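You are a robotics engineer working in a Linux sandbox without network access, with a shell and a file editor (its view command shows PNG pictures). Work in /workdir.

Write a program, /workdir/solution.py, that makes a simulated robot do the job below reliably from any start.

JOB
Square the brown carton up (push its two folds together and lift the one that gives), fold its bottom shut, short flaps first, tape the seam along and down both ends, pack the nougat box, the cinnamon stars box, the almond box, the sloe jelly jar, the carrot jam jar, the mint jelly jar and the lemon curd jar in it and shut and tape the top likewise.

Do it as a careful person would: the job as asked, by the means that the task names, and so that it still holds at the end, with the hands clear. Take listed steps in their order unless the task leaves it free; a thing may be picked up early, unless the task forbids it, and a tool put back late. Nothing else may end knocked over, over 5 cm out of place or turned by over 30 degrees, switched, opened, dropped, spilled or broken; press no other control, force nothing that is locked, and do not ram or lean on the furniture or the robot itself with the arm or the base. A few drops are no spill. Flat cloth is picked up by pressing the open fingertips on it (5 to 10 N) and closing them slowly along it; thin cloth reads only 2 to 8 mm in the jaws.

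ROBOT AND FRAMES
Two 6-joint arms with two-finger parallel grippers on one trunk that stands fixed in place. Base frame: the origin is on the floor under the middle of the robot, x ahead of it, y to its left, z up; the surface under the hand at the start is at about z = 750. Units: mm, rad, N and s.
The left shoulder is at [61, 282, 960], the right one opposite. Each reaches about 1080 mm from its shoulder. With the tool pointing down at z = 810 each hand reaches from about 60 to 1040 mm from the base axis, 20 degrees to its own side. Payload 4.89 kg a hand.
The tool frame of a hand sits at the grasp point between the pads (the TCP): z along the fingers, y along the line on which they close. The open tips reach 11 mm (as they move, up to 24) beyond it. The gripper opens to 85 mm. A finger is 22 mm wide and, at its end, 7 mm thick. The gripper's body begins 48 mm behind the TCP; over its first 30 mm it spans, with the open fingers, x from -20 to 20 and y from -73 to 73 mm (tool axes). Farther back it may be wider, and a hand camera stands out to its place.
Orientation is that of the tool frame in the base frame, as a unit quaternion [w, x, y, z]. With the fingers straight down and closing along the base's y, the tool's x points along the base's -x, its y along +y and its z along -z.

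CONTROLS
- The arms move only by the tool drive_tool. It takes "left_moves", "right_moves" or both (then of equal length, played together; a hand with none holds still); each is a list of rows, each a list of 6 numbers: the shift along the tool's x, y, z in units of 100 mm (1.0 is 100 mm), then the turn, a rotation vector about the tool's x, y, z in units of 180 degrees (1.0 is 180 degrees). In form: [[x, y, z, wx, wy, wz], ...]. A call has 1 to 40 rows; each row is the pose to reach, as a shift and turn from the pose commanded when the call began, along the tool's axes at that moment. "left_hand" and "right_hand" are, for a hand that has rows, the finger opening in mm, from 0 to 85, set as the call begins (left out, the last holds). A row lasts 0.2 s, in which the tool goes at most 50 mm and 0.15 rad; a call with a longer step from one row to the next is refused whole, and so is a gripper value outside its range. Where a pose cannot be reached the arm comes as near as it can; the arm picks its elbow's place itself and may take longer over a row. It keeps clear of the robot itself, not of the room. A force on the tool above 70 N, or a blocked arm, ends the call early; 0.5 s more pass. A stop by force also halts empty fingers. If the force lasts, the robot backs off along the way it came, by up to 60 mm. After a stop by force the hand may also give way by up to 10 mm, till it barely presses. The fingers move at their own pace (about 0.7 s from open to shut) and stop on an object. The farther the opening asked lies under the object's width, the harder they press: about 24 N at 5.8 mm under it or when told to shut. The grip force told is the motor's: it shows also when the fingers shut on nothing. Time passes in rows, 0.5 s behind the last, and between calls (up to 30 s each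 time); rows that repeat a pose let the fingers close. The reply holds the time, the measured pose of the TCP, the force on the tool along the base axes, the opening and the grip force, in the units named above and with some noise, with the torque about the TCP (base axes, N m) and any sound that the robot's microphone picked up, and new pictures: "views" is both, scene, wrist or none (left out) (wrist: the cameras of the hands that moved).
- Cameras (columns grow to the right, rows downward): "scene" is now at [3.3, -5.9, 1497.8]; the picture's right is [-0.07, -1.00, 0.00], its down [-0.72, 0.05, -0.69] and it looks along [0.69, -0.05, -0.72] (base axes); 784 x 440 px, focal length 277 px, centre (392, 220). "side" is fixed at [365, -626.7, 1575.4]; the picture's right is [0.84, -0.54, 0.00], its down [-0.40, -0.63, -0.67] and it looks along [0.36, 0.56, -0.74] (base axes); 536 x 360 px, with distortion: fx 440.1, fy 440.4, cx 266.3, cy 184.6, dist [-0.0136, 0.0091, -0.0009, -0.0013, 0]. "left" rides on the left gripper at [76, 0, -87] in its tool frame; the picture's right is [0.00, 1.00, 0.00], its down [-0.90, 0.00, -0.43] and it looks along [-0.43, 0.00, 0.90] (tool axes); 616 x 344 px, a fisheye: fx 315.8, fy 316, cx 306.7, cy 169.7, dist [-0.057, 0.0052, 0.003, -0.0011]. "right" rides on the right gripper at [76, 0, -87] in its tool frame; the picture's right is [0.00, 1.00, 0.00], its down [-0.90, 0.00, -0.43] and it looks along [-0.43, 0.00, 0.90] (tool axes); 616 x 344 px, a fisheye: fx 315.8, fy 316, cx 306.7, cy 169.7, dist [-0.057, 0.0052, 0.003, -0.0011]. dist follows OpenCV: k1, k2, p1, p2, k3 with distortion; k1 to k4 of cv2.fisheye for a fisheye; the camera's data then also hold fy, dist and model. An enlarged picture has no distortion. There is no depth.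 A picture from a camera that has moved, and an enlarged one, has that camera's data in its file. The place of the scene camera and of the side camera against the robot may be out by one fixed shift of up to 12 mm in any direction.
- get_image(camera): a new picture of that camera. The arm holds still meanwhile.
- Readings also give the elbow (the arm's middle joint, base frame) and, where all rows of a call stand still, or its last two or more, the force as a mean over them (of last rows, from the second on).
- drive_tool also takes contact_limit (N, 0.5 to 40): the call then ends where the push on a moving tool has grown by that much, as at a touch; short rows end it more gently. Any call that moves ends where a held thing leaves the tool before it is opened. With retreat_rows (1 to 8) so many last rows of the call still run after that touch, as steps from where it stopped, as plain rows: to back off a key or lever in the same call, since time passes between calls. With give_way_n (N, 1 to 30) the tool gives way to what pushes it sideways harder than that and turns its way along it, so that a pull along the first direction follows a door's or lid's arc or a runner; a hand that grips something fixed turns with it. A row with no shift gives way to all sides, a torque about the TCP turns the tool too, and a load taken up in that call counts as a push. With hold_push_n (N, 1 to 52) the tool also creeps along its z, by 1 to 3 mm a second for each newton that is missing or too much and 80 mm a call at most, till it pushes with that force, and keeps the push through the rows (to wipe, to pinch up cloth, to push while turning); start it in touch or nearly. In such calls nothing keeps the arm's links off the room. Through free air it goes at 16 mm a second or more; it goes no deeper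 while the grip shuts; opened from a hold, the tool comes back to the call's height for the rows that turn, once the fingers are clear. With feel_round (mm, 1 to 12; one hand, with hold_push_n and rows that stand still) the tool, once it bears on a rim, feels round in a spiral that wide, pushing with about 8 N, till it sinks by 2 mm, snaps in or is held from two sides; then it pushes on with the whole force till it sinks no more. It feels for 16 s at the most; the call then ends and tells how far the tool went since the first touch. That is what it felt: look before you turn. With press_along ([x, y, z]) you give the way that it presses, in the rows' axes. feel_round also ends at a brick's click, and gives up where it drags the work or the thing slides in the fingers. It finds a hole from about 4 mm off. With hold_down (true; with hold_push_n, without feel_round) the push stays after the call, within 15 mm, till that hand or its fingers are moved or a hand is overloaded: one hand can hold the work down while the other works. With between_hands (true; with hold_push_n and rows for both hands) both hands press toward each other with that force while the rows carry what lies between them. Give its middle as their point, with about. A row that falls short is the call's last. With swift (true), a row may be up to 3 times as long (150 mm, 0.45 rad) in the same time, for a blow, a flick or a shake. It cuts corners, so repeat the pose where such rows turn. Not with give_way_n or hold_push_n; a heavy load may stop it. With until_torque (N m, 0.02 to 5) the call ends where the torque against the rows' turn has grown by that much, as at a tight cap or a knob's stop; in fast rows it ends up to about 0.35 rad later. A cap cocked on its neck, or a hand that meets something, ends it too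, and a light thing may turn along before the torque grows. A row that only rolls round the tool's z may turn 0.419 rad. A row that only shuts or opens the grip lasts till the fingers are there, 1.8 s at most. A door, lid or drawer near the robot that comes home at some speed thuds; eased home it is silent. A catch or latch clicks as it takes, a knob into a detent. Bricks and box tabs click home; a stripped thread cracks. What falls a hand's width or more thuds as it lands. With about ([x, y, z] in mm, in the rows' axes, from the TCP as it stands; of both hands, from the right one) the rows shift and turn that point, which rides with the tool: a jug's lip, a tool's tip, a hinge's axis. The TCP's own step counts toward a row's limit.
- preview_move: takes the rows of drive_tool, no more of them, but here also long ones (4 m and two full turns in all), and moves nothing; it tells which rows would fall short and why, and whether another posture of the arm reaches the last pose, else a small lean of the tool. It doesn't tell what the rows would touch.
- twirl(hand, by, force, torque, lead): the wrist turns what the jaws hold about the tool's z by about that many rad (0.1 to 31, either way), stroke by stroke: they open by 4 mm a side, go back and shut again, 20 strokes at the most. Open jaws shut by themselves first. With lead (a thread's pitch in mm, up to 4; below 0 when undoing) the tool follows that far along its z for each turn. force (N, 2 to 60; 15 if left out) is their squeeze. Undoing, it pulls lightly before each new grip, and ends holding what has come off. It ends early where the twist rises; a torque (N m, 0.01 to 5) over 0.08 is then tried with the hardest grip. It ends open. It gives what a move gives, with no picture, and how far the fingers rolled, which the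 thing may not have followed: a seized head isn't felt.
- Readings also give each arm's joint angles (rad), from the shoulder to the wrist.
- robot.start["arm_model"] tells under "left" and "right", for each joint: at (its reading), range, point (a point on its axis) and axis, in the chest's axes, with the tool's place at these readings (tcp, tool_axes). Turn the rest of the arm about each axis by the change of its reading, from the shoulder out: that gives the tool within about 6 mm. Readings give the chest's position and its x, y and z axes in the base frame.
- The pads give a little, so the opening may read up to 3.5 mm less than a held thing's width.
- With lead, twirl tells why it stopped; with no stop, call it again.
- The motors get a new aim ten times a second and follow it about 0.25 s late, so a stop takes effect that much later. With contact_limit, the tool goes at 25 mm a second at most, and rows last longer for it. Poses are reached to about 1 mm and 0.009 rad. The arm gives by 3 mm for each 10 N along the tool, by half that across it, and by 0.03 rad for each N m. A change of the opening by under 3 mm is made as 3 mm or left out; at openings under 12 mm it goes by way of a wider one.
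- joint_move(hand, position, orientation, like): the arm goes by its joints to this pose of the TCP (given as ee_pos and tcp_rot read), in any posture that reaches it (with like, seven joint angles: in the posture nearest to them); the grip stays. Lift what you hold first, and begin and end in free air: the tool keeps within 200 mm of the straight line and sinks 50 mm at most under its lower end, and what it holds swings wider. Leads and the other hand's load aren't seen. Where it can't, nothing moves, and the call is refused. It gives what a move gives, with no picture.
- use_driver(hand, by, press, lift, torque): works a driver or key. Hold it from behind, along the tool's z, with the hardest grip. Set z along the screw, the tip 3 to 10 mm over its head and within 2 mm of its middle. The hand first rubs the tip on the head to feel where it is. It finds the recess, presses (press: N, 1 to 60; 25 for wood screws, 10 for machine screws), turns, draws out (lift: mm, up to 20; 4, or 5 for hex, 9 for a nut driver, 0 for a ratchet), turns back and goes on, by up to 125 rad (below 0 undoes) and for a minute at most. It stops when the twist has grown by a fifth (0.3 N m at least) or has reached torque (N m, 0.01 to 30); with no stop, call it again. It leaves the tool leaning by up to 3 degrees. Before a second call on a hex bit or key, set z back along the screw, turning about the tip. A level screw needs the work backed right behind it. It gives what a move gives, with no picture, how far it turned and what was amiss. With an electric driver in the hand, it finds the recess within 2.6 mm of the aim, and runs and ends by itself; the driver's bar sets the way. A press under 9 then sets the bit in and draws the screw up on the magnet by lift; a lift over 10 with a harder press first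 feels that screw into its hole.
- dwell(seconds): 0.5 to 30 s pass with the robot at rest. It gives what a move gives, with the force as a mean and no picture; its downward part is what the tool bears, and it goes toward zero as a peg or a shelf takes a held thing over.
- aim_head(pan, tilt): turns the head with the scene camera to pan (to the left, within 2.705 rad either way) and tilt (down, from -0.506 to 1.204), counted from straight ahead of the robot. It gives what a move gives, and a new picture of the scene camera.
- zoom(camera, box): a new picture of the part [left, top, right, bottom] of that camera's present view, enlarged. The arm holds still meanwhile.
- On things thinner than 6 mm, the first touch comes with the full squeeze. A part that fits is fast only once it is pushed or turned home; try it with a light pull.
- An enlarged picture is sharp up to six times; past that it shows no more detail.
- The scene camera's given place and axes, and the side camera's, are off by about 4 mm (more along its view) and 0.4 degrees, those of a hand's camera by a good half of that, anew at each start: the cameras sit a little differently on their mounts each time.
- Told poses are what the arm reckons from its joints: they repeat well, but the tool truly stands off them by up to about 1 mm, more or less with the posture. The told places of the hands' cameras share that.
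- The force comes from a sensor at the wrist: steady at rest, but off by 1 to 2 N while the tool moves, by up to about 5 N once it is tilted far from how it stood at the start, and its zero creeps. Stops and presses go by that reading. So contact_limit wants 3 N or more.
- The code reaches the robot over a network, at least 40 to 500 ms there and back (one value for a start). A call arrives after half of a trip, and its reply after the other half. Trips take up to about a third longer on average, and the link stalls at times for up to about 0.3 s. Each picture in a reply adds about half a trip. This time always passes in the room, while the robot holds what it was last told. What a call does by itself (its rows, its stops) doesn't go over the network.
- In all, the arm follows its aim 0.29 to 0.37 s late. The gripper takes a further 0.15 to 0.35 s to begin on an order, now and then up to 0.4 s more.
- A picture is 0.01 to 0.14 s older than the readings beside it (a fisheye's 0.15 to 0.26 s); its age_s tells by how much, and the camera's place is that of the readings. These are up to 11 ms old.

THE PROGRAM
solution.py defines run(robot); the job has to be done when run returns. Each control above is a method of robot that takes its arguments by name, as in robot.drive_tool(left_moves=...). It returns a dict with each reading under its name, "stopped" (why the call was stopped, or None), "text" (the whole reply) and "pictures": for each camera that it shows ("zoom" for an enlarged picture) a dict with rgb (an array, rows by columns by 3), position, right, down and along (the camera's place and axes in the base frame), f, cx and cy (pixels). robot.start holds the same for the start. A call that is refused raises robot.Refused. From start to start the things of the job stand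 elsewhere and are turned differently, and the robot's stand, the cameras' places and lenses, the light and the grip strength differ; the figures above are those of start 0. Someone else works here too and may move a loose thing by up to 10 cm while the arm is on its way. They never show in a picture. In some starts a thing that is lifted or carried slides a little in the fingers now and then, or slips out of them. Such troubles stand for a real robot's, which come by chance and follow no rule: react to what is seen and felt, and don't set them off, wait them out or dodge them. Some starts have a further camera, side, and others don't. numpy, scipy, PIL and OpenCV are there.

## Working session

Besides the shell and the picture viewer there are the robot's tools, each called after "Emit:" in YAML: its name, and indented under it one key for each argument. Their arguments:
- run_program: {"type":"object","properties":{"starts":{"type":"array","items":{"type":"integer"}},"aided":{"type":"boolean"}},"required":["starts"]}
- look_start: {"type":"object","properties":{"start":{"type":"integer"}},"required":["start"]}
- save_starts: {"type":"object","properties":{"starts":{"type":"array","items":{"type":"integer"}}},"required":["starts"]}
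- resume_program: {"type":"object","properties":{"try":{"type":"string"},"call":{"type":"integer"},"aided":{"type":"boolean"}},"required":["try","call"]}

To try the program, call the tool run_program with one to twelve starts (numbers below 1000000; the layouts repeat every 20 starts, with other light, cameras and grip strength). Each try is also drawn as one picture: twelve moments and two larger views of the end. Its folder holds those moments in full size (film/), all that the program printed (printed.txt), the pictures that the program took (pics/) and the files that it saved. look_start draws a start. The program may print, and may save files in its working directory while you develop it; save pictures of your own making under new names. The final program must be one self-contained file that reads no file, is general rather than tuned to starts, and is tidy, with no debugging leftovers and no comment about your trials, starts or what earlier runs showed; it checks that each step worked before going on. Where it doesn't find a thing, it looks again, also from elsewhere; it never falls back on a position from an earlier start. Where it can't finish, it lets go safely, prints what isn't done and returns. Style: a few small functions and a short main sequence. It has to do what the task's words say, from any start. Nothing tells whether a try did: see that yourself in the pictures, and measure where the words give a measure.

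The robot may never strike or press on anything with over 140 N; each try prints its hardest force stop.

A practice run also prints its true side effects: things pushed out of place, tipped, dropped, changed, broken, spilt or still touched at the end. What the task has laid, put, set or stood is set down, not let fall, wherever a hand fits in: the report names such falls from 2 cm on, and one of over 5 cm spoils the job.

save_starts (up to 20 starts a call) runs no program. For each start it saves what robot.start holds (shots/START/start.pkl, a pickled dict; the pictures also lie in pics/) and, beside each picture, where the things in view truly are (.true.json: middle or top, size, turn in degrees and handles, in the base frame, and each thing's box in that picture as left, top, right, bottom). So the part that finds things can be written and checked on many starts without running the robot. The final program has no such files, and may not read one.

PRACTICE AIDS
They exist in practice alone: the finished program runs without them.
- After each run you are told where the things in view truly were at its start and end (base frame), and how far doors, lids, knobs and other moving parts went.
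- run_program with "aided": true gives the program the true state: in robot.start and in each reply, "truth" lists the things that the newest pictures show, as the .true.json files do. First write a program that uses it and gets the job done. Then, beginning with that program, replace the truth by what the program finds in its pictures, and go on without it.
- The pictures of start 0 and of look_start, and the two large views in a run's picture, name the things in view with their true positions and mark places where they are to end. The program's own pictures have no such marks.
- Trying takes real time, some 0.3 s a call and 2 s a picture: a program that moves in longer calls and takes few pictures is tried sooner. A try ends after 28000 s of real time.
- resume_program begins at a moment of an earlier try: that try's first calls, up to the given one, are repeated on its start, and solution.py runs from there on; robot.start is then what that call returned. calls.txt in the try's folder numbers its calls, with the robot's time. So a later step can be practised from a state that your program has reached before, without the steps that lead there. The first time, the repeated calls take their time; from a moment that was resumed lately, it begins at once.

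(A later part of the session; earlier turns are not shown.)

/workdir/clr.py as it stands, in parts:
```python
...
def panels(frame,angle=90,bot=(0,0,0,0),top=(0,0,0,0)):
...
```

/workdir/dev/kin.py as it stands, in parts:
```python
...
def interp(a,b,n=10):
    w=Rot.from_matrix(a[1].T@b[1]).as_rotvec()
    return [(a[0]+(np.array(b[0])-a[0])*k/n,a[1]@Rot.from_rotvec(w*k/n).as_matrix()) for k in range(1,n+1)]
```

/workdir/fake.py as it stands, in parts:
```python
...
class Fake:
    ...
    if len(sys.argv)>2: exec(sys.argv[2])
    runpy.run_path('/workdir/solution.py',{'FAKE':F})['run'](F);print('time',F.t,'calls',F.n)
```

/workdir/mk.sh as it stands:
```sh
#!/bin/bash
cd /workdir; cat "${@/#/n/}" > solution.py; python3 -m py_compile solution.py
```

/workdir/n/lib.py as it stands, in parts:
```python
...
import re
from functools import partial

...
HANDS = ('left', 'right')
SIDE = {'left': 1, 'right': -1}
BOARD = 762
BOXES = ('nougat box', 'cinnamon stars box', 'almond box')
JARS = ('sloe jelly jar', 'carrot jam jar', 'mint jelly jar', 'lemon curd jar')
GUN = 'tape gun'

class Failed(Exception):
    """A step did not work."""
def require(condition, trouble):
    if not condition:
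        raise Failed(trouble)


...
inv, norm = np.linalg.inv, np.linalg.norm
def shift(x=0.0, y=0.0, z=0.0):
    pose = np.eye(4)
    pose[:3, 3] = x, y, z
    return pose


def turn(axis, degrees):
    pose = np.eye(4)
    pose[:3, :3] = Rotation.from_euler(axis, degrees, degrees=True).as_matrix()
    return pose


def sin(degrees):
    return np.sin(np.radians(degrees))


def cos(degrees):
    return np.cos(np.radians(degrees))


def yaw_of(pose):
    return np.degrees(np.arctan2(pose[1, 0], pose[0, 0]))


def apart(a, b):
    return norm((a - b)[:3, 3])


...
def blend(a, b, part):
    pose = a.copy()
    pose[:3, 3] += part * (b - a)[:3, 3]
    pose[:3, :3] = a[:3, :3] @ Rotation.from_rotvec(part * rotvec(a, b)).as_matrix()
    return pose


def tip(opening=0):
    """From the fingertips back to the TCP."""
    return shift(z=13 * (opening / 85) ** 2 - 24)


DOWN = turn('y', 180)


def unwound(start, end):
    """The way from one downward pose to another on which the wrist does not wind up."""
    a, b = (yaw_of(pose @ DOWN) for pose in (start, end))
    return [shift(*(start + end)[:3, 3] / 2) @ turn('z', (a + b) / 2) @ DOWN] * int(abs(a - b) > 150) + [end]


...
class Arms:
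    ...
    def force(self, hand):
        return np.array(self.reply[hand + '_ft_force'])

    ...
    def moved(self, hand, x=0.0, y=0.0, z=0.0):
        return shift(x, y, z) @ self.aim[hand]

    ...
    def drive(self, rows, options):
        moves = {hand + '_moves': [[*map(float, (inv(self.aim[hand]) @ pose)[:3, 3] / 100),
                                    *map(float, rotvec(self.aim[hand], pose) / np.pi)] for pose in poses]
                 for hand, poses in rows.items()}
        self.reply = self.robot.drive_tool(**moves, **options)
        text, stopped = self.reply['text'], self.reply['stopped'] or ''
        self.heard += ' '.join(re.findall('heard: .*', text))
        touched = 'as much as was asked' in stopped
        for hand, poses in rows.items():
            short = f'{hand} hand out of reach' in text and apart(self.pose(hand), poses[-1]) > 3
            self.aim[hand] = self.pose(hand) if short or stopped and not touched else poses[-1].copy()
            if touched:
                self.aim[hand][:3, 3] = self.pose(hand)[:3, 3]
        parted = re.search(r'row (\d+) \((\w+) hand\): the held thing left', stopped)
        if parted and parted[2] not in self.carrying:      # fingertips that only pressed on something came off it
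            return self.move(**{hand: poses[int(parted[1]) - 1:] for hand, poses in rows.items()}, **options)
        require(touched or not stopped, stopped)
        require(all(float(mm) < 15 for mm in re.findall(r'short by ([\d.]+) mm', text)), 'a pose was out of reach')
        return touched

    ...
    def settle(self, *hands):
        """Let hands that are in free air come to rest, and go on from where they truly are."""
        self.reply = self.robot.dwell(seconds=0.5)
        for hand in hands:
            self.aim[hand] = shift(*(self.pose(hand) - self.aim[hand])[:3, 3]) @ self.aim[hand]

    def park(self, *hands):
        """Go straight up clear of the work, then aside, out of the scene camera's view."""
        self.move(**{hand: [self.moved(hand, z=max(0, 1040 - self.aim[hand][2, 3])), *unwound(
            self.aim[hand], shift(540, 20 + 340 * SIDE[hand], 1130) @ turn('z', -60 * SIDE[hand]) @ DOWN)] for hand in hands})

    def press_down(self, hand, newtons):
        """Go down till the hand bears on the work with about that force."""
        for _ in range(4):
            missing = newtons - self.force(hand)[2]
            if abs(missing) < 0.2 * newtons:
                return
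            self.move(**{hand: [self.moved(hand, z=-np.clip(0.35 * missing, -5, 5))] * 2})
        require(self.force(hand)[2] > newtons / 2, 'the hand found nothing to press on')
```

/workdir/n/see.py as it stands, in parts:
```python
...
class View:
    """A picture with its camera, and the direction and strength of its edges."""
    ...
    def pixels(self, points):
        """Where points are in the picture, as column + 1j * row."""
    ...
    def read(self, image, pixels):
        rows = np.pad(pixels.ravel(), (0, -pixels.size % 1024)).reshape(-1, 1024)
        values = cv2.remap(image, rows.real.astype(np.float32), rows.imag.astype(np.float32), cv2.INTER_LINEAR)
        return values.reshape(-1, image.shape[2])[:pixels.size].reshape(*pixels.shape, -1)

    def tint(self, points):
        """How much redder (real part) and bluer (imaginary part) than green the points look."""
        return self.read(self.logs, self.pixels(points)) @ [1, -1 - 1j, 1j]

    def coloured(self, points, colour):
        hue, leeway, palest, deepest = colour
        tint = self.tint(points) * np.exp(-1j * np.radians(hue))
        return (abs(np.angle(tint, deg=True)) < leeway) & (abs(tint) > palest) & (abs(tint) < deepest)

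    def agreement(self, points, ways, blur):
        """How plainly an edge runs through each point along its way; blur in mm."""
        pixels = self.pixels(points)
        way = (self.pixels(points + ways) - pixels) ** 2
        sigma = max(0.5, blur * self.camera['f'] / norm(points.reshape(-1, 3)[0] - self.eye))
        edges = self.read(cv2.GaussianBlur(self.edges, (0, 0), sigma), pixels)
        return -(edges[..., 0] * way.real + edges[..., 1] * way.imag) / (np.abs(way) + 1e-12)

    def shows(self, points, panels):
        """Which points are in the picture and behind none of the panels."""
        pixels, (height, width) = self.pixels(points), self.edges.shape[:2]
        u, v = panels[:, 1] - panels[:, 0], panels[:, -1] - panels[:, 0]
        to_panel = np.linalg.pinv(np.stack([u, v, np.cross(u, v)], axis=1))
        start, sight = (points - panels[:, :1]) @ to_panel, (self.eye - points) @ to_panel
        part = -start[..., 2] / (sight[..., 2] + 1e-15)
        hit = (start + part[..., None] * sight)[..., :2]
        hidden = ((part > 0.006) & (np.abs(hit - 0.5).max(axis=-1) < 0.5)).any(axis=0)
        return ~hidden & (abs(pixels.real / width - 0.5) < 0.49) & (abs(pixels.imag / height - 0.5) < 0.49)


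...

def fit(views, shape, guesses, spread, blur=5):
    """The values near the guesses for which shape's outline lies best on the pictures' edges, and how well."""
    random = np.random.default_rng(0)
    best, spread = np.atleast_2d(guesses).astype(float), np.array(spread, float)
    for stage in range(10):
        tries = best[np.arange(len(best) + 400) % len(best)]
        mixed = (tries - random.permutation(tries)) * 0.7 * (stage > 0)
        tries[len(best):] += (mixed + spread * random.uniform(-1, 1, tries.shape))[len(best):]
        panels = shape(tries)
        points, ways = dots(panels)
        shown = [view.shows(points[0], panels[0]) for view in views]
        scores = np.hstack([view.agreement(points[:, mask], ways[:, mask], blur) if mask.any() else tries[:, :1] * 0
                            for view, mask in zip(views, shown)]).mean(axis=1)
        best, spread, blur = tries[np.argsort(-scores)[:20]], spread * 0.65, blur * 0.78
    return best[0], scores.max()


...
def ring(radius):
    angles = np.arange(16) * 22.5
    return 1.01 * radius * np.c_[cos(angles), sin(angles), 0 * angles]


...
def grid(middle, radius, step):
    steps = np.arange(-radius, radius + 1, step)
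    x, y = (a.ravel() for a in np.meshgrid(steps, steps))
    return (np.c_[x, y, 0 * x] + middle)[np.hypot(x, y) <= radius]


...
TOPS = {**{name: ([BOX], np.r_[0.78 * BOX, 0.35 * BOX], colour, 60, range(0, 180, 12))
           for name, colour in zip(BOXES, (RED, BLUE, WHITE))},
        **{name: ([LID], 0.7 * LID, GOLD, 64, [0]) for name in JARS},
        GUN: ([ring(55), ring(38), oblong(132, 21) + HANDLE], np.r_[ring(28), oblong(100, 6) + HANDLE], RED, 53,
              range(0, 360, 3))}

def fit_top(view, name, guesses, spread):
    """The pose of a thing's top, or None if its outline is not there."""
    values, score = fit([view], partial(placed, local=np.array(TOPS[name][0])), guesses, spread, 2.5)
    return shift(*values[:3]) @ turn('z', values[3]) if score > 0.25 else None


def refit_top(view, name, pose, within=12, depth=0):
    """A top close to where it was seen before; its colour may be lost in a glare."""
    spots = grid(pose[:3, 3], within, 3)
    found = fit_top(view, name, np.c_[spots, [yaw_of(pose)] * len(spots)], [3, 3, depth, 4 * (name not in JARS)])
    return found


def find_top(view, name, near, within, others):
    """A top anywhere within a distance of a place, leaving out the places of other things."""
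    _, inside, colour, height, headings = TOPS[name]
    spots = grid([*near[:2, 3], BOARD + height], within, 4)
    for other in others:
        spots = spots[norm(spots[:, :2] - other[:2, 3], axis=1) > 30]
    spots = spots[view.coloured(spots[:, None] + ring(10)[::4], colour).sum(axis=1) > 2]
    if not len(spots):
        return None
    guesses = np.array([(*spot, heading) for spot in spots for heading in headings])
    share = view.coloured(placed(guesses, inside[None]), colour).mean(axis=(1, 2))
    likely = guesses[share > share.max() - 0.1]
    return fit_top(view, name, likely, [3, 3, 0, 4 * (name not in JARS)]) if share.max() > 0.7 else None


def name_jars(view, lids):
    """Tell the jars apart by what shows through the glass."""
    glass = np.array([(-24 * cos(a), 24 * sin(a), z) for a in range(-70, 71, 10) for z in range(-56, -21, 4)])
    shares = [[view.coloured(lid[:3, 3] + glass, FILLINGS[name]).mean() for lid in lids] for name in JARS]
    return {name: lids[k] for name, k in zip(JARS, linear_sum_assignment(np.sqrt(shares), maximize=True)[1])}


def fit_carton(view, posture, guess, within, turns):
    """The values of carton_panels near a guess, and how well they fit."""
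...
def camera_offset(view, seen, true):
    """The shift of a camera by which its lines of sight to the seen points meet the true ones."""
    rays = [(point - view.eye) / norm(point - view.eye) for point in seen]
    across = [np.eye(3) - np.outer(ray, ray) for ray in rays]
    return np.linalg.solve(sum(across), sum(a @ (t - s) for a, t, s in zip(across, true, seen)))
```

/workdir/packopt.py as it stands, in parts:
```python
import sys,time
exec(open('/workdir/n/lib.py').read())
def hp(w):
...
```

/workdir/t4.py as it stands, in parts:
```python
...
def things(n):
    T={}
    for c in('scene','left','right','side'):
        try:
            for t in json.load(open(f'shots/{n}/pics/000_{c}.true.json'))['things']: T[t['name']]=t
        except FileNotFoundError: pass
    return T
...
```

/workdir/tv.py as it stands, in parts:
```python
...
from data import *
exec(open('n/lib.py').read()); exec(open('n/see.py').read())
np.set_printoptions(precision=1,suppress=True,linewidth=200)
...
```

```bash
cd /workdir && python3 - <<'E'
s=open('n/see.py').read()
s=s.replace("def fit(views, shape,","def fit(view, shape,").replace("on the pictures' edges","on the picture's edges").replace("fit([view],","fit(view,")
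s=s.replace('''        shown = [view.shows(points[0], panels[0]) for view in views]
        scores = np.hstack([view.agreement(points[:, mask], ways[:, mask], blur) if mask.any() else tries[:, :1] * 0
                            for view, mask in zip(views, shown)]).mean(axis=1)
''','''        shown = view.shows(points[0], panels[0])
        if shown.mean() < 0.3:
            return best[0], 0
        scores = view.agreement(points[:, shown], ways[:, shown], blur).mean(axis=1)
''')
s=s.replace('''    spots = grid(pose[:3, 3], within, 3)
    found = fit_top(view, name, np.c_[spots, [yaw_of(pose)] * len(spots)], [3, 3, depth, 4 * (name not in JARS)])
    return found
''','''    spots = np.r_[pose[None, :3, 3], grid(pose[:3, 3], within, 3)]
    return fit_top(view, name, np.c_[spots, [yaw_of(pose)] * len(spots)], depth)
''').replace("def fit_top(view, name, guesses, spread):","def fit_top(view, name, guesses, depth=0):").replace("    values, score = fit(view, partial(placed, local=np.array(TOPS[name][0])), guesses, spread, 2.5)","    shape = partial(placed, local=np.array(TOPS[name][0]))\n    values, score = fit(view, shape, guesses, [3, 3, depth, 4 * (name not in JARS)], 2.5)")
s=s.replace('''    likely = guesses[share > share.max() - 0.1]
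    return fit_top(view, name, likely, [3, 3, 0, 4 * (name not in JARS)]) if share.max() > 0.7 else None''','''    return fit_top(view, name, guesses[share > share.max() - 0.1]) if share.max() > 0.7 else None''')
s=s.replace("spots = spots[view.coloured(spots[:, None] + ring(10)[::4], colour).sum(axis=1) > 2]","spots = spots[view.frames(spots) & (view.coloured(spots[:, None] + ring(10)[::4], colour).sum(axis=1) > 2)]")
s=s.replace("        pixels, (height, width) = self.pixels(points), self.edges.shape[:2]\n        u, v =","        u, v =").replace("        return ~hidden & (abs(pixels.real / width - 0.5) < 0.49) & (abs(pixels.imag / height - 0.5) < 0.49)\n","        return ~hidden & self.frames(points)\n")
s=s.replace("    def shows(self","""    def frames(self, points):
        pixels, (height, width) = self.pixels(points), self.edges.shape[:2]
        return (abs(pixels.real / width - 0.5) < 0.49) & (abs(pixels.imag / height - 0.5) < 0.49)

    def shows(self""")
open('n/see.py','w').write(s)
E
cat > n/eyes.py <<'E'


# ---------------------------------------------------------------- finding things

# How far the right, far, left and near upper flaps stand folded.
OPEN, SPREAD, CREASED, SHUT = (0, 0, 0, 0), (-35, 0, -35, 0), (45, 88, 50, 88), (90, 90, 90, 90)
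# States of the carton: posture, the walls' angle, flaps.
FLAT, TUBE, STANDING = ('lying', 2, OPEN), ('lying', 35, OPEN), ('bottom up', 90, OPEN)


class Eyes:
    """The cameras, and where they last saw the carton and the loose things."""

    def __init__(self, arms):
        self.arms, self.robot = arms, arms.robot
        self.head = View(self.robot.start['pictures']['scene'])
        self.offset = {camera: np.zeros(3) for camera in (*HANDS, 'scene')}
        self.carton, self.state, self.angle = shift(600, 0, BOARD), FLAT, 0
        self.things, self.home = {}, None

    def scene(self, half=190):
        """An enlarged picture round the carton, that many mm up and down from it."""
        middle, (height, width) = self.carton[:3, 3] + [0, 0, 90], self.head.edges.shape[:2]
        centre = self.head.pixels(middle)
        corner = half * self.head.camera['f'] / norm(middle - self.head.eye) * (width / height + 1j)
        box = [int(np.clip(part, 0, most)) for pixel in (centre - corner, centre + corner)
               for part, most in ((pixel.real, width), (pixel.imag, height))]
        return View(self.robot.zoom(camera='scene', box=box)['pictures']['zoom'], self.offset['scene'])

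    def hand(self, hand):
        self.arms.settle(hand)
        picture = self.robot.get_image(camera=hand)['pictures'][hand]
        return View(picture, self.arms.pose(hand)[:3, :3] @ self.offset[hand])

    def top(self):
        """The middle of the face that is to be shut, x along its seam."""
        return self.carton @ shift(z=100 if self.state[0] == 'upright' else 171)

    def flaps(self, *folds):
        return [(self.state[0], 90, fold) for fold in folds]

    def find_carton(self, *states):
        """Find the carton; true if it is in the first of the states, and not in one of the others."""
        for half, within, turns in ((190, 60, range(-14, 15, 7)), (330, 240, range(-42, 43, 7))):
            view, place = self.scene(half), (*self.carton[:3, 3], yaw_of(self.carton))
            fits = [fit_carton(view, posture, (*place, angle, *folds), within, turns) for posture, angle, folds in states]
            best = np.argmax([score + 0.02 * (k == 0) for k, (_, score) in enumerate(fits)])
            values, score = fits[best]
            if score > 0.22:
                self.carton, self.state, self.angle = shift(*values[:3]) @ turn('z', values[3]), states[best], values[4]
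                return best == 0
        raise Failed('the carton was not found')

    def seek(self, name, views, near, within):
        """Find a thing in one of the views; failing that, with the hands' cameras from above."""
        others = [pose for other, pose in self.things.items() if other != name]
        for view in chain(views, self.sweep()):
            found = find_top(view, name, near, within, others)
            if found is not None:
                self.things[name] = found
                return
        raise Failed(f'the {name} was not found')

    def sweep(self):
        self.arms.park(*HANDS)
        yield self.scene(330)
        for x, tilt in ((660, 0), (500, 0), (660, -35)):
            self.arms.move(*(shift(x, 280 * SIDE[hand], 1060) @ turn('y', tilt) @ DOWN for hand in HANDS))
            yield from map(self.hand, HANDS)

    def confirm(self, name, hand):
        """Look at a thing from close by; true if it still is where it was seen."""
        view = self.hand(hand)
        seen = refit_top(view, name, self.things[name])
        if seen is None:
            self.seek(name, [view], self.things[name], 150)
        else:
            self.things[name] = seen
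        return seen is not None


def survey(arms, eyes):
    """Find the flat carton and all the loose things."""
    arms.park(*HANDS)
    eyes.find_carton(FLAT)
    view, eyes.things, eyes.home = eyes.scene(330), {}, eyes.carton
    for name in (GUN, *BOXES, *JARS):
        eyes.seek(name, [view], eyes.carton, 520)
    eyes.things.update(name_jars(view, [eyes.things[name] for name in JARS]))


def calibrate(arms, eyes):
    """Each hand looks at a round thing from opposite sides, which shows where its camera and the thing truly are.
    The scene camera is then set by those two things."""
    survey(arms, eyes)
    names = {'left': min(JARS, key=lambda name: apart(eyes.things[name], shift(450, 450, BOARD))), 'right': GUN}
    before, looks = [eyes.things[name] for name in names.values()], {hand: [] for hand in HANDS}
    for heading in (-90, 90):
        over = [shift(*top[:3, 3]) @ turn('z', heading * SIDE[hand]) @ DOWN @ shift(z=-110) for hand, top in zip(HANDS, before)]
        arms.move(*([shift(z=60) @ pose, pose] if heading < 0 else unwound(arms.aim[hand], pose) for hand, pose in zip(HANDS, over)),
                  grip={'left': 65, 'right': 65})
        for hand, top in zip(HANDS, before):
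            seen = refit_top(eyes.hand(hand), names[hand], top, 27, 7)
            require(seen is not None, f'the {names[hand]} has been moved')
            looks[hand].append((seen[:3, 3], arms.pose(hand)[:3, :3]))
    arms.park(*HANDS)
    view = eyes.scene(330)
    after = [refit_top(view, name, eyes.things[name]) for name in names.values()]
    require(all(a is not None and apart(a, b) < 3 for a, b in zip(after, before)), 'a thing has been moved')
    true = [np.r_[(looks[hand][0][0] + looks[hand][1][0])[:2] / 2, top[2, 3]] for hand, top in zip(HANDS, before)]
    for hand, place in zip(HANDS, true):
        eyes.offset[hand] += np.mean([(place - seen) @ axes for seen, axes in looks[hand]], axis=0)
    eyes.offset['scene'] += camera_offset(view, [top[:3, 3] for top in after], true)

E
sed -i 's/^from functools import partial/from functools import partial\nfrom itertools import chain/' n/lib.py
cat > n/open.py <<'E'

# ---------------------------------------------------------------- squaring up

def work_spot(eyes):
    """Where the carton is to stand: where it lay, and well within the reach of both hands."""
    return shift(max(eyes.home[0, 3] - 50, 530), max(eyes.home[1, 3] - 20, 0), BOARD)


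def square_up(arms, eyes):
    """Push the two folds together and lift the right one, till the walls have been at right angles."""
    def left_crease(angle):
        return 145 * cos(min(angle, 55))

    def lifter(angle, squeeze, crease):
        lean = np.interp(angle, [8, 25, 50, 90, 115], [0, 15, 25, 38, 45])
        y = crease - 145 * cos(angle) - 2 * sin(angle) + squeeze
        z = 4 + 145 * sin(angle) + (2 if angle > 60 else 0)
        return fold @ shift(0, y, z) @ turn('x', -lean) @ turn('z', 90) @ DOWN @ shift(11, 0, -14)

    def stop(angle, squeeze):
        lean = np.interp(angle, [14, 40, 55, 90], [-20, 0, 0, 25])
        z = 0.69 * max(lean, 0) - 2
        y = left_crease(angle) + 210 + (4 * sin(angle) if angle < 70 else (4 - z * cos(angle)) / sin(angle))
        return fold @ shift(0, y - squeeze, 4 + z) @ turn('x', -lean) @ turn('z', -90) @ DOWN @ shift(11, 0, -24)

    def both(squeeze, up=0):
        return shift(z=up) @ stop(2, squeeze), fold @ shift(0, squeeze - 11, 26 + up) @ turn('z', 90) @ DOWN

    for _ in range(3):
        fold = eyes.carton @ shift(-20, -177.5)
        arms.move(*both(-4, 110), grip={'left': 0, 'right': 0})
        if not eyes.find_carton(FLAT, TUBE):
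            return
        expected, fold = fold, eyes.carton @ shift(-20, -177.5)
        if apart(fold, expected) < 8:
            break
    arms.move(*zip(*(both(-4, up) for up in (55, 25, 8, 2, 0)), *(both(squeeze) for squeeze in (0, 4, 8, 11, 11))))
    angles = [3.7, 4.3, 5, 6, 7, 8, 10, 12, 14, 17, 21, 25, 30, *np.linspace(36, 92, 11), 92]
    squeezes = np.interp(angles, [0, 6, 14, 30], [11, 10, 5, 0])
    arms.move([stop(a, s) for a, s in zip(angles, squeezes)], [lifter(a, s, left_crease(a)) for a, s in zip(angles, squeezes)])
    arms.move(right=[lifter(a, -2 * i, left_crease(92)) for i, a in enumerate(range(85, 30, -7))])
    arms.move(arms.moved('left', -20, 30, 90), arms.moved('right', -20, -20, 80))
    eyes.carton = eyes.carton @ shift(y=-40)
    require(eyes.find_carton(TUBE, FLAT) and eyes.angle > 20, 'the carton did not open')


def stand_up(arms, eyes):
    """Take the lying tube by its short bottom flaps, crease it square and stand it bottom up."""
    def pinch(hand, frame, angle, back=0, rise=0):
        side, along = SIDE[hand], {'left': 2, 'right': -14}[hand] + rise
        return (frame @ shift(-103 - back, 105 * side) @ turn('x', 90 - angle) @ shift(0, 2 * side, along)
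                @ turn('y', 0.55 * back - 45) @ DOWN)

    def both(steps):
        return [[pinch(hand, *step) for step in steps] for hand in HANDS]

    if not eyes.find_carton(TUBE, STANDING):
        return
    angle, spot = eyes.angle, work_spot(eyes)
    tube = eyes.carton @ shift(z=4 + 72.5 * sin(angle))
    left, right = both([(tube, angle, *way) for way in ((42, 25), (40, 10), (40, 10), (26, 6), (12, 2), (0, 0))])
    arms.move([shift(left[-1][0, 3] - 60, left[-1][1, 3] + 70, 930) @ turn('z', -45) @ turn('y', -30) @ DOWN] + left,
              [shift(right[-1][0, 3] - 55, right[-1][1, 3] - 50, 930) @ turn('y', -25) @ turn('z', 45) @ DOWN] + right,
              grip={'left': 38, 'right': 38})
    arms.grip(left=0, right=0)
    require(all(1.5 < arms.width(hand) < 8 for hand in HANDS), 'the fingers missed a flap')
    arms.carrying = set(HANDS)
    place = shift(-30, 0, 121) @ spot
    above = shift(z=28) @ place
    steps = [(blend(tube, above, min(1, k / 8)) @ turn('y', 7.5 * max(0, k - 2)), angle + (90 - angle) * k / 14) for k in range(1, 15)]
    steps += [(above @ turn('z', (90 - a) / 2) @ turn('y', 90), a) for a in [135] * 7 + [90]]
    arms.move(*both(steps + [(shift(z=z) @ place @ turn('y', 90), 90) for z in (18, 12)]))
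    arms.move(*both([(shift(z=z) @ place @ turn('y', 90), 90) for z in (8, 4, 0, -3)]), contact_limit=4)
    arms.carrying = set()
    arms.grip(right=44)
    held = inv(place) @ arms.aim['left']
    swing = [blend(place, shift(z=121) @ spot, min(1, k / 6)) @ turn('z', 90 * k / 11) @ held for k in range(12)]
    clear, wait = arms.moved('right', -20, -40, 90), spot @ shift(60, -190, 308) @ turn('x', 20) @ turn('z', 90) @ DOWN
    arms.move(swing, [blend(clear, wait, k / 11) for k in range(12)])
    arms.grip(left=50)
    arms.move([arms.moved('left', 0, 20, 60), arms.moved('left', -20, 110, 80)])
    eyes.carton = spot
    require(eyes.find_carton(STANDING, TUBE) and abs(eyes.angle - 90) < 15, 'the carton does not stand square')

E
cat > n/shut.py <<'E'

# ---------------------------------------------------------------- folding and taping

def fold_short_flaps(arms, top):
    """Fold both short flaps; the open right hand ends holding the two down."""
    def on_flap(angle, radius, gap):
        return radius * sin(angle) - gap * cos(angle), radius * cos(angle) + gap * sin(angle)

    def far(angle, radius, gap=0):
        inward, up = on_flap(angle, radius, 2 + gap)
        across = np.interp(angle, [30, 70], [0, -33])
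        return top @ shift(64.5 - inward, across, up - 4.5) @ turn('x', 8) @ turn('z', 90) @ DOWN @ tip(85)

    def near(angle, radius, gap=0):
        inward, up = on_flap(angle, radius, 2 + gap + 11 * abs(cos(angle + 35)))
        return top @ shift(inward - 107, 5, up - 6) @ turn('y', -35) @ DOWN @ tip()

    angles = (0, 15, 30, 45, 58, 70, 82, 92, 99, 99)
    arms.move([near(0, 110, 20), near(0, 75, 20), near(0, 50, 20), near(0, 48, 8)]
              + [near(min(98, 1.12 * a), 48) for a in angles],
              [far(0, 110, 22), far(0, 80, 22), far(0, 58, 22), far(0, 58, 8)]
              + [far(a, np.interp(a, [45, 90], [58, 64])) for a in angles], grip={'left': 0, 'right': 85})
    arms.move([top @ shift(-95, 5, 98) @ turn('y', -35) @ DOWN @ tip(), from_side('left', top, 150, 100)])


def from_side(hand, top, out, up, lean=45):
    """A shut hand leaning in over a long side, its tips that far out from the seam and up from the top."""
    side = SIDE[hand]
    return top @ shift(0, out * side, up) @ turn('x', -lean * side) @ turn('z', -90 * side) @ DOWN @ tip()


def fold_long_flaps(arms, top):
    """Crease the long flaps one after the other; let go, they keep the short ones down."""
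    arc = ((145, 95), (138, 50), (120, 48), (103, 58), (87, 67), (73, 72), (63, 70), (53, 64), (44, 56), (37, 45),
           (32, 32), (29, 19), (28, 10), (28, 5))
    arms.move([from_side('left', top, *point) for point in (*arc, (28, 0), (28, 0))])
    arms.press_down('left', 20)
    arms.move(right=[arms.moved('right', z=50), arms.moved('right', z=105)])
    arms.move(right=[from_side('right', top, *point) for point in (*arc, (28, 5))], grip={'right': 0})
    arms.move(*([from_side(hand, top, *point) for point in ((45, 30), (70, 55), (110, 110))] for hand in HANDS))


def fold_shut(arms, eyes):
    right, _, left, _ = eyes.state[2]
    held_down, sprung_up = (right, 95, left, 95), (right, 0, left, 0)
    if not eyes.find_carton(*eyes.flaps(sprung_up, CREASED)):
        return
    fold_short_flaps(arms, eyes.top())
    require(eyes.find_carton(*eyes.flaps(held_down, sprung_up)), 'the short flaps did not fold')
    fold_long_flaps(arms, eyes.top())
    require(eyes.find_carton(*eyes.flaps(CREASED, sprung_up)), 'the long flaps did not fold')


def hold_seam(arms, top):
    """The left hand's two fingertips press both long flaps down near the robot's end."""
    arms.move([top @ shift(-60, 0, up) @ turn('y', -40) @ DOWN @ tip(56) for up in (92, 52, 39, 29, 19, 11, 5, 3, 3)],
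              grip={'left': 56})
    arms.press_down('left', 20)


def hold_behind(arms, top):
    """The left hand gets out of the gun's way and holds the carton down behind it."""
    arms.move([top @ shift(-25, 10, 35) @ inv(top) @ arms.aim['left'],
               top @ shift(-55, 105, 45) @ turn('z', -45) @ turn('y', -42) @ DOWN @ tip(),
               from_side('left', top @ shift(70), 71, 39)], grip={'left': 70})
    arms.move([from_side('left', top @ shift(80), 16, up) for up in (25, 17, 11, 7, 3, 2, 2)], grip={'left': 0})
    arms.press_down('left', 22)


# From the middle of the tape roll's upper face to the roller, and from the roller to the hand on the handle.
ROLLER, GUN_GRASP = shift(103.6, -59.6, -24), shift(-194, 33.3, 1) @ turn('y', -45) @ DOWN


def take_gun(arms, eyes):
    for _ in range(4):
        look = eyes.things[GUN] @ shift(-30, -10, 130) @ DOWN
        arms.move(right=[*unwound(arms.aim['right'], shift(z=70) @ look), look], grip={'right': 50})
        if eyes.confirm(GUN, 'right'):
            break
    grasp = eyes.things[GUN] @ ROLLER @ GUN_GRASP
    arms.move(right=[grasp @ shift(z=-back) for back in (85, 45, 22, 8, 0)])
    arms.grip(right=0)
    require(18 < arms.width('right') < 26, 'the fingers missed the handle of the gun')
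    arms.carrying = {'right'}
    arms.move(right=shift(0, -40, 180) @ grasp, step=40)


def put_gun_back(arms, eyes):
    grasp = eyes.things[GUN] @ ROLLER @ GUN_GRASP
    arms.move([arms.moved('left', z=12), arms.moved('left', 0, 60, 70), arms.moved('left', -60, 190, 150)],
              [arms.aim['right'], arms.moved('right', 0, -90, 90), arms.moved('right', 0, -200, 120)])
    arms.move(right=[shift(0, -40, 180) @ grasp] + [shift(z=z) @ grasp for z in (60, 25, 10, 3, 0)])
    arms.carrying = set()
    arms.grip(right=50)
    arms.move(right=[grasp @ shift(z=-40), shift(-40, 0, 170) @ grasp])


def bear_on(arms, pose, normal, depth, give):
    """Press the roller on a face. pose(depth) aims that far behind it; the depth that is right comes back."""
    free = arms.force('right') @ normal
    for _ in range(5):
        arms.move(right=[pose(depth)] * 2, step=8)
        missing = 6.5 - (arms.force('right') @ normal - free)
        depth += give * missing
        if abs(missing) < 2:
            return depth
    raise Failed('the roller found no hold on the carton')


def roll_tape(arms, top):
    """Roll the tape up the far wall, along the seam and down the near wall, and cut it there.
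    True if it was heard to come off the roll from the far wall on."""
    def roller(along, up, lean):
        return top @ shift(along, 0, up) @ turn('y', lean) @ turn('x', 90) @ GUN_GRASP

    def roll(*points):
        arms.move(right=[roller(*point) for point in points])

    ahead, upward = top[:3, 0], top[:3, 2]
    arms.move(right=[shift(y=-90) @ roller(130, 60, 60), roller(140, 10, 85)] + [roller(132, -48, 96)] * 2)
    arms.heard = ''
    far = 121 - bear_on(arms, lambda depth: roller(121 - depth, -48, 96), ahead, 11, 1.5)
    roll(*((far, up, 96) for up in (-37, -26, -15, -5)))
    stuck = 'rip' in arms.heard
    roll((far + 3, 2, 92), (far + 8, 10, 86), (far + 5, 16, 79), (far - 3, 17, 71), *[(far - 12, 17, 62)] * 2)
    up = 12 - bear_on(arms, lambda depth: roller(far - 12, 12 - depth, 62), upward, 5, 0.8)
    roll(*((along, up, 62) for along in (88, 74, 58, 42, 28)))
    hold_behind(arms, top)
    edge = far - 220
    corner = ((5, -3.5), (-1, -3), (-6, 1), (-12, 4), (-17, 1), (-19, -6), (-18, -14), (-18, -14))
    roll(*zip(np.linspace(16, edge + 14, 8), np.linspace(up, up - 3.5, 8), np.linspace(60, 35, 8)),
         *((edge + a, up + b, 35) for a, b in corner))
    near = edge - 12 + bear_on(arms, lambda depth: roller(edge - 12 + depth, -6, 35), -ahead, 8, 0.9)
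    arms.heard = ''
    roll(*((near, -down, 35) for down in (14, 24, 34, 43, 50)), *((near + 1, -50, lean) for lean in (40, 45, 49, 52, 52)))
    if 'snap' not in arms.heard:
        roll(*((near + 3, -50, lean) for lean in (55, 58, 58)))
    roll((near - 12, -50, 52), (near - 30, -40, 52))
    return stuck


def taped(view, top):
    """Whether the tape's deep colour covers the whole seam and runs down the near wall."""
    along = [(x, 0) for x in range(-98, 99, 14)] + [(-109, -14), (-109, -32)]
    points = np.array([[(x, y, z, 1) for y in (-9, 9, -50, 50)] for x, z in along]) @ top.T
    depth = abs(view.tint(points[..., :3]))
    return (depth[:, :2].min(axis=1) - depth[:, 2:].min(axis=1) > 0.25).all()


def tape_shut(arms, eyes):
    eyes.find_carton(*eyes.flaps(CREASED, SHUT))
    hold_seam(arms, eyes.top())
    take_gun(arms, eyes)
    try:
        stuck = roll_tape(arms, eyes.top())
    finally:
        if arms.carrying:
            put_gun_back(arms, eyes)
    eyes.find_carton(*eyes.flaps(SHUT, CREASED))
    require(stuck and taped(eyes.scene(), eyes.top()), 'the tape does not lie all along the seam and down its ends')

E
cat > n/pack.py <<'E'

# ---------------------------------------------------------------- turning over and packing

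def turn_over(arms, eyes):
    """Both hands take the carton by its long walls and turn it over, a quarter at a time."""
    def hands(frame, lean, gap):
        return [frame @ turn('y', lean) @ shift(y=SIDE[hand] * (76.5 + gap)) @ turn('x', -35 * SIDE[hand])
                @ turn('z', -90 * SIDE[hand]) @ DOWN @ tip(45) @ shift(11) for hand in HANDS]

    def move(*steps, **options):
        arms.move(*zip(*(hands(*step) for step in steps)), **options)

    def squeeze(frame):
        free, gap = arms.force('left')[1] - arms.force('right')[1], -2
        for _ in range(4):
            move((frame, -60, gap), (frame, -60, gap), step=5)
            missing = 11 - (arms.force('left')[1] - arms.force('right')[1] - free) / 2
            gap -= 0.22 * missing
            if abs(missing) < 5:
                return gap
        raise Failed('the hands found no hold on the carton')

    over, spot = ('upright', 90, OPEN), work_spot(eyes)
    if not eyes.find_carton(('bottom up', 90, SHUT), over):
        return
    move((eyes.carton @ shift(-30, 0, 260), -20, 90), (eyes.carton @ shift(z=125), -60, 40), grip={'left': 45, 'right': 45})
    for start, below, beside in ((eyes.carton, 111, 109), (spot, 109, 60)):
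        at = start @ shift(z=below)
        move((at, -60, 20), (at, -60, 10), (at, -60, 10))
        gap = squeeze(at)
        move((shift(z=10) @ at, -60, gap),
             *((blend(start, spot, a / 90) @ shift(z=below * cos(a) + beside * sin(a) + 14), a - 60, gap)
               for a in np.linspace(7.5, 90, 12)), (spot @ shift(z=beside + 8), 30, gap))
        move(*((spot @ shift(z=beside + z), 30, gap) for z in (4, 1, 0, 0)))
        move((spot @ shift(z=beside), 30, 6), (spot @ shift(z=beside + 5), 30, 20))
    move((spot @ shift(z=130), 25, 35), (spot @ shift(z=230), 0, 50))
    eyes.carton = spot
    require(eyes.find_carton(over, ('bottom up', 90, SHUT)), 'the carton did not turn over')


def spread_long_flaps(arms, eyes):
    """Bend both long flaps outward, out of the hands' way."""
    if not eyes.find_carton(*eyes.flaps(OPEN, SPREAD)):
        return
    arc = [(74.5 + 52 * sin(a) - 2 * cos(a), 52 * cos(a) + 2 * sin(a) - 2) for a in (0, 15, 30, 45, 58, 70, 80, 80)]
    path = [(100, 125), (58, 105), (56, 75), (58, 52), *arc, (112, 40), (100, 70), (110, 130)]
    arms.move(*([from_side(hand, eyes.top(), *point, 10) @ shift(-11) for point in path] for hand in HANDS),
              grip={'left': 0, 'right': 0})
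    arms.park(*HANDS)
    require(eyes.find_carton(*eyes.flaps(SPREAD, OPEN)), 'the long flaps did not stay open')


# Places in the carton: x, y and the ways (yaw, tilt) in which the hand fits in there.
BOX_PLACES = ((0, 46, ((90, -12), (-90, 18))), (0, -46, ((-90, -12), (90, 18))),
              (0, 0, ((90, 0), (90, 12), (-90, 0), (-90, 12))))
JAR_PLACES = ((65, -29, ((-36, -26),)), (65, 29, ((36, -26),)), (-65, -29, ((36, 26),)), (-65, 29, ((-36, 26),)))


def place_for(eyes, name):
    """Boxes go across the middle. Jars go in the corners, the farthest jars in the far ones."""
    if name in BOXES:
        return BOX_PLACES[BOXES.index(name)]
    left = sorted(JARS[JARS.index(name):], key=lambda jar: -eyes.things[jar][0, 3])
    packed = [eyes.things[jar] for jar in JARS[:JARS.index(name)]]
    free = [place for place in JAR_PLACES if all(apart(eyes.carton @ shift(*place[:2], 72), jar) > 28 for jar in packed)]
    return free[left.index(name)]


def room(pose, opening, blocks):
    """How far the hand stays from the nearest block, each given by its top's middle and half its sides."""
    finger = opening / 2 + 10
    corners = ((11, finger, 20), (-11, finger, 20), (14, finger + 18, -30), (-14, finger + 18, -30),
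               (14, 73, -80), (-14, 73, -80), (-58, 14, -85), (-58, 14, -126), (89, 17, -81), (101, 17, -106))
    points = pose @ np.array([(x, y * side, z, 1) for x, y, z in corners for side in (1, 0, -1) if side or abs(x) > 14]).T
    return min((np.abs(p[:2].T) - half).clip(p[2:3].T).max(axis=1).min() for top, half in blocks for p in [inv(top) @ points])


def stretch(hand, pose):
    """From the shoulder to the first joint of the wrist."""
    wrist = (pose @ [0, 0, -242, 1])[:3] - [61, 282 * SIDE[hand], 960]
    offset = np.cross(pose[:3, 2], np.cross([0, 0, 1], wrist))
    return norm(wrist - 100 * offset / norm(offset))


def choose_grip(eyes, hand, name, ways):
    """The hand's heading at the thing, and its yaw and tilt in the carton."""
    thing = eyes.things[name]
    blocks = [(top, (31, 17) if other in BOXES else (25, 25) if other in JARS else (52, 52))
              for other, top in eyes.things.items() if other != name]
    blocks += [(eyes.carton @ shift(z=172), (109, 120)), (eyes.home @ shift(350, 0, 250), (100, 900))]
    headings = range(-150, 151, 15) if name in JARS else [(yaw_of(thing) + a) % 360 - 180 for a in (90, 270)]

    def merit(heading, yaw, tilt):
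        pose = shift(*thing[:3, 3]) @ turn('z', heading) @ turn('y', tilt) @ DOWN
        spare = min(room(pose, 66 if name in JARS else 76, blocks), 795 - stretch(hand, shift(z=80) @ pose),
                    2 * (165 - abs(heading)))
        return min(spare, 20) - abs(heading - yaw) / 40 - abs(heading) / 60

    return max(((heading, *way) for heading in headings for way in ways), key=lambda grip: merit(*grip))


def lifted(eyes, grasp):
    """Above the flaps, and still within reach."""
    return shift(min(0, eyes.carton[0, 3] + 150 - grasp[0, 3]), 0, 190) @ grasp


def reach_for(arms, eyes, name, width):
    """Bring a hand over a thing till its camera confirms it. The hand, its grasp and its goal in the carton come back."""
    for _ in range(4):
        thing, (x, y, ways) = eyes.things[name], place_for(eyes, name)
        hand, other = HANDS if thing[1, 3] > eyes.carton[1, 3] else HANDS[::-1]
        heading, yaw, tilt = choose_grip(eyes, hand, name, ways)
        hold = shift(z=2) @ turn('y', tilt) @ DOWN
        grasp = shift(*thing[:3, 3]) @ turn('z', heading) @ hold
        arms.park(other)
        arms.move(**{hand: [*unwound(arms.aim[hand], lifted(eyes, grasp)), grasp @ shift(z=-110)]}, grip={hand: width + 15})
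        if eyes.confirm(name, hand):
            goal = shift(x, y, thing[2, 3] - BOARD + 8) @ turn('z', yaw) @ hold
            return hand, eyes.things[name] @ inv(thing) @ grasp, goal
        arms.move(**{hand: arms.moved(hand, z=max(0, 1020 - arms.aim[hand][2, 3]))})
    raise Failed(f'the {name} does not stay where it was seen')


def pack(arms, eyes, name):
    width = 50 if name in JARS else 62
    hand, grasp, place = reach_for(arms, eyes, name, width)
    arms.move(**{hand: [shift(z=z) @ grasp for z in (55, 25, 10, 0)]})
    arms.grip(**{hand: 0})
    require(abs(arms.width(hand) - width + 2) < 4, f'the fingers missed the {name}')
    eyes.find_carton(eyes.state)
    arms.carrying = {hand}
    goal, over = eyes.carton @ place, eyes.carton @ shift(*-0.3 * place[:2, 3]) @ place
    high = lifted(eyes, grasp)
    arms.move(**{hand: [shift(z=20) @ grasp, shift(z=80) @ grasp, high, *unwound(high, shift(z=185) @ over),
                        shift(z=90) @ goal] + [shift(z=76) @ goal] * 2})
    arms.move(**{hand: shift(z=-2) @ goal}, contact_limit=5)
    require(arms.pose(hand)[2, 3] < goal[2, 3] + 9, f'the {name} did not go down into its place')
    arms.carrying = set()
    arms.grip(**{hand: width + 7})
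    arms.move(**{hand: [shift(z=25) @ goal, shift(z=150) @ over]})
    eyes.things[name] = goal @ inv(grasp) @ eyes.things[name]

E
cat > n/main.py <<'E'

# ---------------------------------------------------------------- the job

def let_go(arms):
    """Set down what the hands carry, open them and take them out of the way."""
    carrying, arms.carrying = arms.carrying, set()
    if carrying:
        arms.move(**{hand: arms.moved(hand, z=BOARD + 30 - arms.aim[hand][2, 3]) for hand in carrying}, contact_limit=5)
    arms.grip(**{hand: min(85, arms.width(hand) + 10) for hand in HANDS})
    arms.move(*(arms.aim[hand] @ shift(z=-30) for hand in HANDS))
    arms.park(*HANDS)


def park(arms, eyes):
    arms.park(*HANDS)


STEPS = (('set the cameras', calibrate), ('find the things', survey),
         ('square the carton up', square_up), ('stand it bottom up', stand_up),
         ('fold the bottom shut', fold_shut), ('tape the bottom', tape_shut),
         ('turn the carton over', turn_over), ('open the top', spread_long_flaps),
         *((f'pack the {name}', partial(pack, name=name)) for name in (*BOXES, *JARS)), ('clear the carton', park),
         ('fold the top shut', fold_shut), ('tape the top', tape_shut), ('take the hands away', park))


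def worked(step, arms, eyes):
    """Try a step up to three times, with the hands freed after each failure."""
    for _ in range(3):
        try:
            step(arms, eyes)
            return True
        except (Failed, arms.robot.Refused) as trouble:
            print('Trouble:', trouble)
            with suppress(Failed, arms.robot.Refused):
                let_go(arms)
    return False


def run(robot):
    arms = Arms(robot)
    eyes = Eyes(arms)
    for done, (_, step) in enumerate(STEPS):
        if not worked(step, arms, eyes):
            print('Not done:', '; '.join(task for task, _ in STEPS[done:]))
            return
    print('The carton is packed and taped.')
E
sed -i 's/^from functools import partial/from contextlib import suppress\nfrom functools import partial/' n/lib.py
python3 - <<'E'
s=open('/workdir/n/lib.py').read()
a=s.index("    def park("); b=s.index("    def press_down")
s=s[:a]+'''    def park(self, *hands):
        """Go straight up clear of the work, then aside, out of the scene camera's view."""
        ways = {hand: [self.moved(hand, z=max(0, 1020 - self.aim[hand][2, 3])), *unwound(self.aim[hand], PARKED[hand])]
                for hand in hands if apart(self.aim[hand], PARKED[hand]) > 5}
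        if ways:
            self.move(**ways)

'''+s[b:]
s=s.replace("DOWN = turn('y', 180)\n","DOWN = turn('y', 180)\nPARKED = {hand: shift(540, 20 + 340 * side, 1130) @ turn('z', -60 * side) @ DOWN for hand, side in SIDE.items()}\n")
s=s.replace("        require(touched or not stopped, stopped)\n","        if parted:\n            self.carrying.remove(parted[2])\n        require(touched or not stopped, stopped)\n")
open('/workdir/n/lib.py','w').write(s)
E
./mk.sh lib.py see.py eyes.py open.py shut.py pack.py main.py && wc solution.py; cat off.py | head -30
```

```text
  916  6117 45391 solution.py
import pickle
exec(open('/workdir/dev/base.py').read()); exec(open('/workdir/dev/kin.py').read())
np.set_printoptions(precision=2,suppress=True,linewidth=150)
S=pickle.load(open('/workdir/shots/0/start.pkl','rb'))
ARM={h:Arm(S,h) for h in('left','right')}
def chk(h,poses,verbose=True):
    a=ARM[h];q=a.at;cur=a.fk(q)
    for P in poses:
        P=(np.array(P[0],float),P[1])
        tr=a.track(interp(cur,P),q);q=tr[-1][0];cur=P
        if verbose: print(h,P[0],'ok' if all(t[1] for t in tr) else 'FAIL',q,'wrist',a.fk(q,True)[2][3:5].round().tolist())
    return q
def cam(f):
    c=json.load(open(f+'.json')); c['rgb']=cv2.imread(f+'.png')[:,:,::-1].copy(); return c
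def tri(obs):
    A=np.zeros((3,3));bb=np.zeros(3);L=[]
    for c,uv in obs:
        d=ray(c,uv)[0];M=np.eye(3)-np.outer(d,d);A+=M;bb+=M@np.array(c['position']);L.append((M,np.array(c['position'])))
    p=np.linalg.solve(A,bb);return p,[round(np.linalg.norm(M@(p-o)),1) for M,o in L]
def _near(P1,A1,P2,A2):
    n=np.linalg.lstsq(np.c_[A1,-A2],P2-P1,rcond=None)[0];return P1+A1*n[0]
def body(h,q):
    "spheres (x,y,z,r) along one arm"
    p,R,J,A=ARM[h].fk(q,True);w2=_near(J[3],A[3],J[4],A[4]);w3=_near(J[4],A[4],J[5],A[5])
    n=(w2-J[3])/np.linalg.norm(w2-J[3]);u=(w3-w2)/100;z=R[:,2]
    C=[(J[0]+n*138,J[2]+n*131,58),(J[2]+n*131,J[2],60),(J[2],J[3],45),(J[3]-n*20,w2,45),(w2-u*25,w3,45),(w3-z*25,p-z*110,43),(p-z*100+R[:,0]*80,p-z*95,22)]
    return np.vstack([np.c_[np.linspace(a,b,7),[r]*7] for a,b,r in C])
def gap(A,B): return (np.linalg.norm(A[:,None,:3]-B[None,:,:3],axis=2)-A[:,None,3]-B[None,:,3]).min()
def chk2(seq,n=6):
    q={h:ARM[h].at for h in ARM};cur={h:ARM[h].fk(q[h]) for h in ARM}
```

```bash
cd /workdir && wc -l n/{lib,see,eyes,open,shut,pack,main}.py && cat > fake2.py <<'E'
"kinematic dry run of the whole job with perfect eyes"
import sys,runpy
G=runpy.run_path('/workdir/fake.py'); globals().update({k:v for k,v in G.items() if not k.startswith('__')})
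def go(n):
    F=Fake(n); M={}
    src=open('/workdir/solution.py').read().replace("if abs(missing) < 5:","if 1:").replace("gap -= 0.22 * missing","gap = -4")
    exec(src,M); shift,turn=M['shift'],M['turn']
    M['require']=lambda *a:None; M['taped']=lambda *a:True; M['Arms'].press_down=lambda *a:None
    def bear(arms,pose,normal,depth,give): arms.move(right=[pose(depth)]*2); return depth
    M['bear_on']=bear
    E=M['Eyes']; E.scene=lambda *a:None; E.confirm=lambda *a:True; E.hand=lambda *a:None
    def fc(s,*st): s.state=st[0]; s.angle=st[0][1]; return True
    E.find_carton=fc
    def survey(arms,eyes):
        arms.park('left','right'); eyes.carton=eyes.home=shift(*(V(655,64.5,762)+F.o))
        eyes.things={k:shift(*t['centre'][:2],826 if 'jar' in k else 822)@turn('z',t['yaw']) for k,t in F.T.items() if 'jar' in k or 'box' in k}
        eyes.things['tape gun']=shift(*(V(696,-193,815)+F.o))@turn('z',3)
    M['survey']=survey; M['refit_top']=lambda view,name,pose,*a:pose; M['camera_offset']=lambda *a:0
    F.start['text']=''; F.start['stopped']=None
    arms=M['Arms'](F); eyes=E(arms); import io,contextlib
    for name,step in M['STEPS']:
        if name=='find the things': step=survey
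        if name.startswith('pack'): F.obs.pop(name[9:])
        if name.startswith('tape'): roll=F.obs.pop('roll')
        if name=='open the top': c=eyes.carton[:3,3]
        b=io.StringIO(); n0=F.n
        with contextlib.redirect_stdout(b): step(arms,eyes)
        if name.startswith('tape'): F.obs['roll']=roll
        for l in b.getvalue().splitlines(): print(n,name,'@%d'%n0,l.replace('  !! ','').replace('array','')[:170])
    print(n,'time %.0f'%F.t,'calls',F.n)
for n in sys.argv[1:]: go(int(n))
E
time python3 fake2.py 0
```

```text
  170 n/lib.py
  199 n/see.py
  114 n/eyes.py
   84 n/open.py
  161 n/shut.py
  142 n/pack.py
   46 n/main.py
  916 total
0 square the carton up @4 near call 6 {'r-roll': (-4, 5), 'r-board': (8, 10)}
0 square the carton up @4 near call 7 {'r-roll': (8, 10), 'l-carrot jam jar': (2, 23)}
0 square the carton up @4 near call 8 {'l-carrot jam jar': (2, 0)}
0 stand it bottom up @9 near call 10 {'r-board': (6, 21)}
0 stand it bottom up @9 near call 11 {'r-board': (6, 0)}
0 time 374 calls 139
real	0m6.708s
user	0m6.226s
sys	0m0.200s
```

```bash
cd /workdir && (python3 fake2.py 1 2 3 4 5 6 7 8 9 10 > /tmp/a.txt 2>&1 & python3 fake2.py 11 12 13 14 15 16 17 18 19 > /tmp/b.txt 2>&1; wait); cat /tmp/a.txt /tmp/b.txt | sed -e "s/'r-board': ([0-9], [0-9]*),* *//; s/'r-roll': (-4, [0-9]*),* *//; s/'r-roll': (8, 10),* *//" | grep -v "{}" | grep -v time | cut -c1-190
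```

```text
2 square the carton up @4 near call 6 {'l-mint jelly jar': (5, 3)}
3 square the carton up @4 near call 7 {'l-board': (8, 16)}
5 square the carton up @4 near call 7 {'l-carrot jam jar': (3, 23)}
5 square the carton up @4 near call 8 {'l-carrot jam jar': (3, 0)}
5 tape the bottom @23 REACH call 42 {'right': (7, True, ([-1.03, -1.1 ,  2.06,  0.35,  0.74, -0.02]))}
5 tape the bottom @23 near call 42 {'r-mast': (-61, 7)}
5 pack the lemon curd jar @102 near call 104 {'l-leaffoot': (2, 3)}
5 pack the lemon curd jar @102 near call 105 {'l-leaffoot': (2, 0)}
5 tape the top @116 REACH call 135 {'right': (7, True, ([-1.03, -1.21,  2.25,  0.44,  0.74, -0.02]))}
5 tape the top @116 near call 135 {'r-mast': (-71, 7)}
7 square the carton up @4 near call 7 {'l-carrot jam jar': (4, 23)}
7 square the carton up @4 near call 8 {'l-carrot jam jar': (4, 0)}
7 pack the nougat box @59 near call 61 {'r-cinnamon stars box': (8, 4)}
7 pack the nougat box @59 near call 62 {'r-cinnamon stars box': (8, 0)}
10 square the carton up @4 near call 7 {'l-board': (8, 16)}
11 square the carton up @4 near call 7 {'l-carrot jam jar': (6, 23)}
11 square the carton up @4 near call 8 {'l-carrot jam jar': (6, 0)}
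12 square the carton up @4 near call 7 {'l-lemon curd jar': (8, 24)}
12 square the carton up @4 near call 8 {'l-lemon curd jar': (8, 7)}
14 square the carton up @4 near call 7 {'l-carrot jam jar': (2, 23)}
14 square the carton up @4 near call 8 {'l-carrot jam jar': (2, 0)}
15 pack the carrot jam jar @88 near call 89 {'l-leaflet': (-9, 13)}
15 pack the carrot jam jar @88 near call 90 {'l-leaflet': (-3, 0), 'l-leaffoot': (-2, 4)}
15 pack the carrot jam jar @88 near call 91 {'l-leaflet': (3, 0), 'l-leaffoot': (-2, 0)}
19 tape the bottom @23 near call 26 {'r-nougat box': (2, 9)}
19 tape the bottom @23 near call 27 {'r-nougat box': (2, 0)}
19 tape the bottom @23 near call 43 {'r-nougat box': (8, 19)}
19 tape the bottom @23 near call 44 {'r-nougat box': (2, 2)}
```

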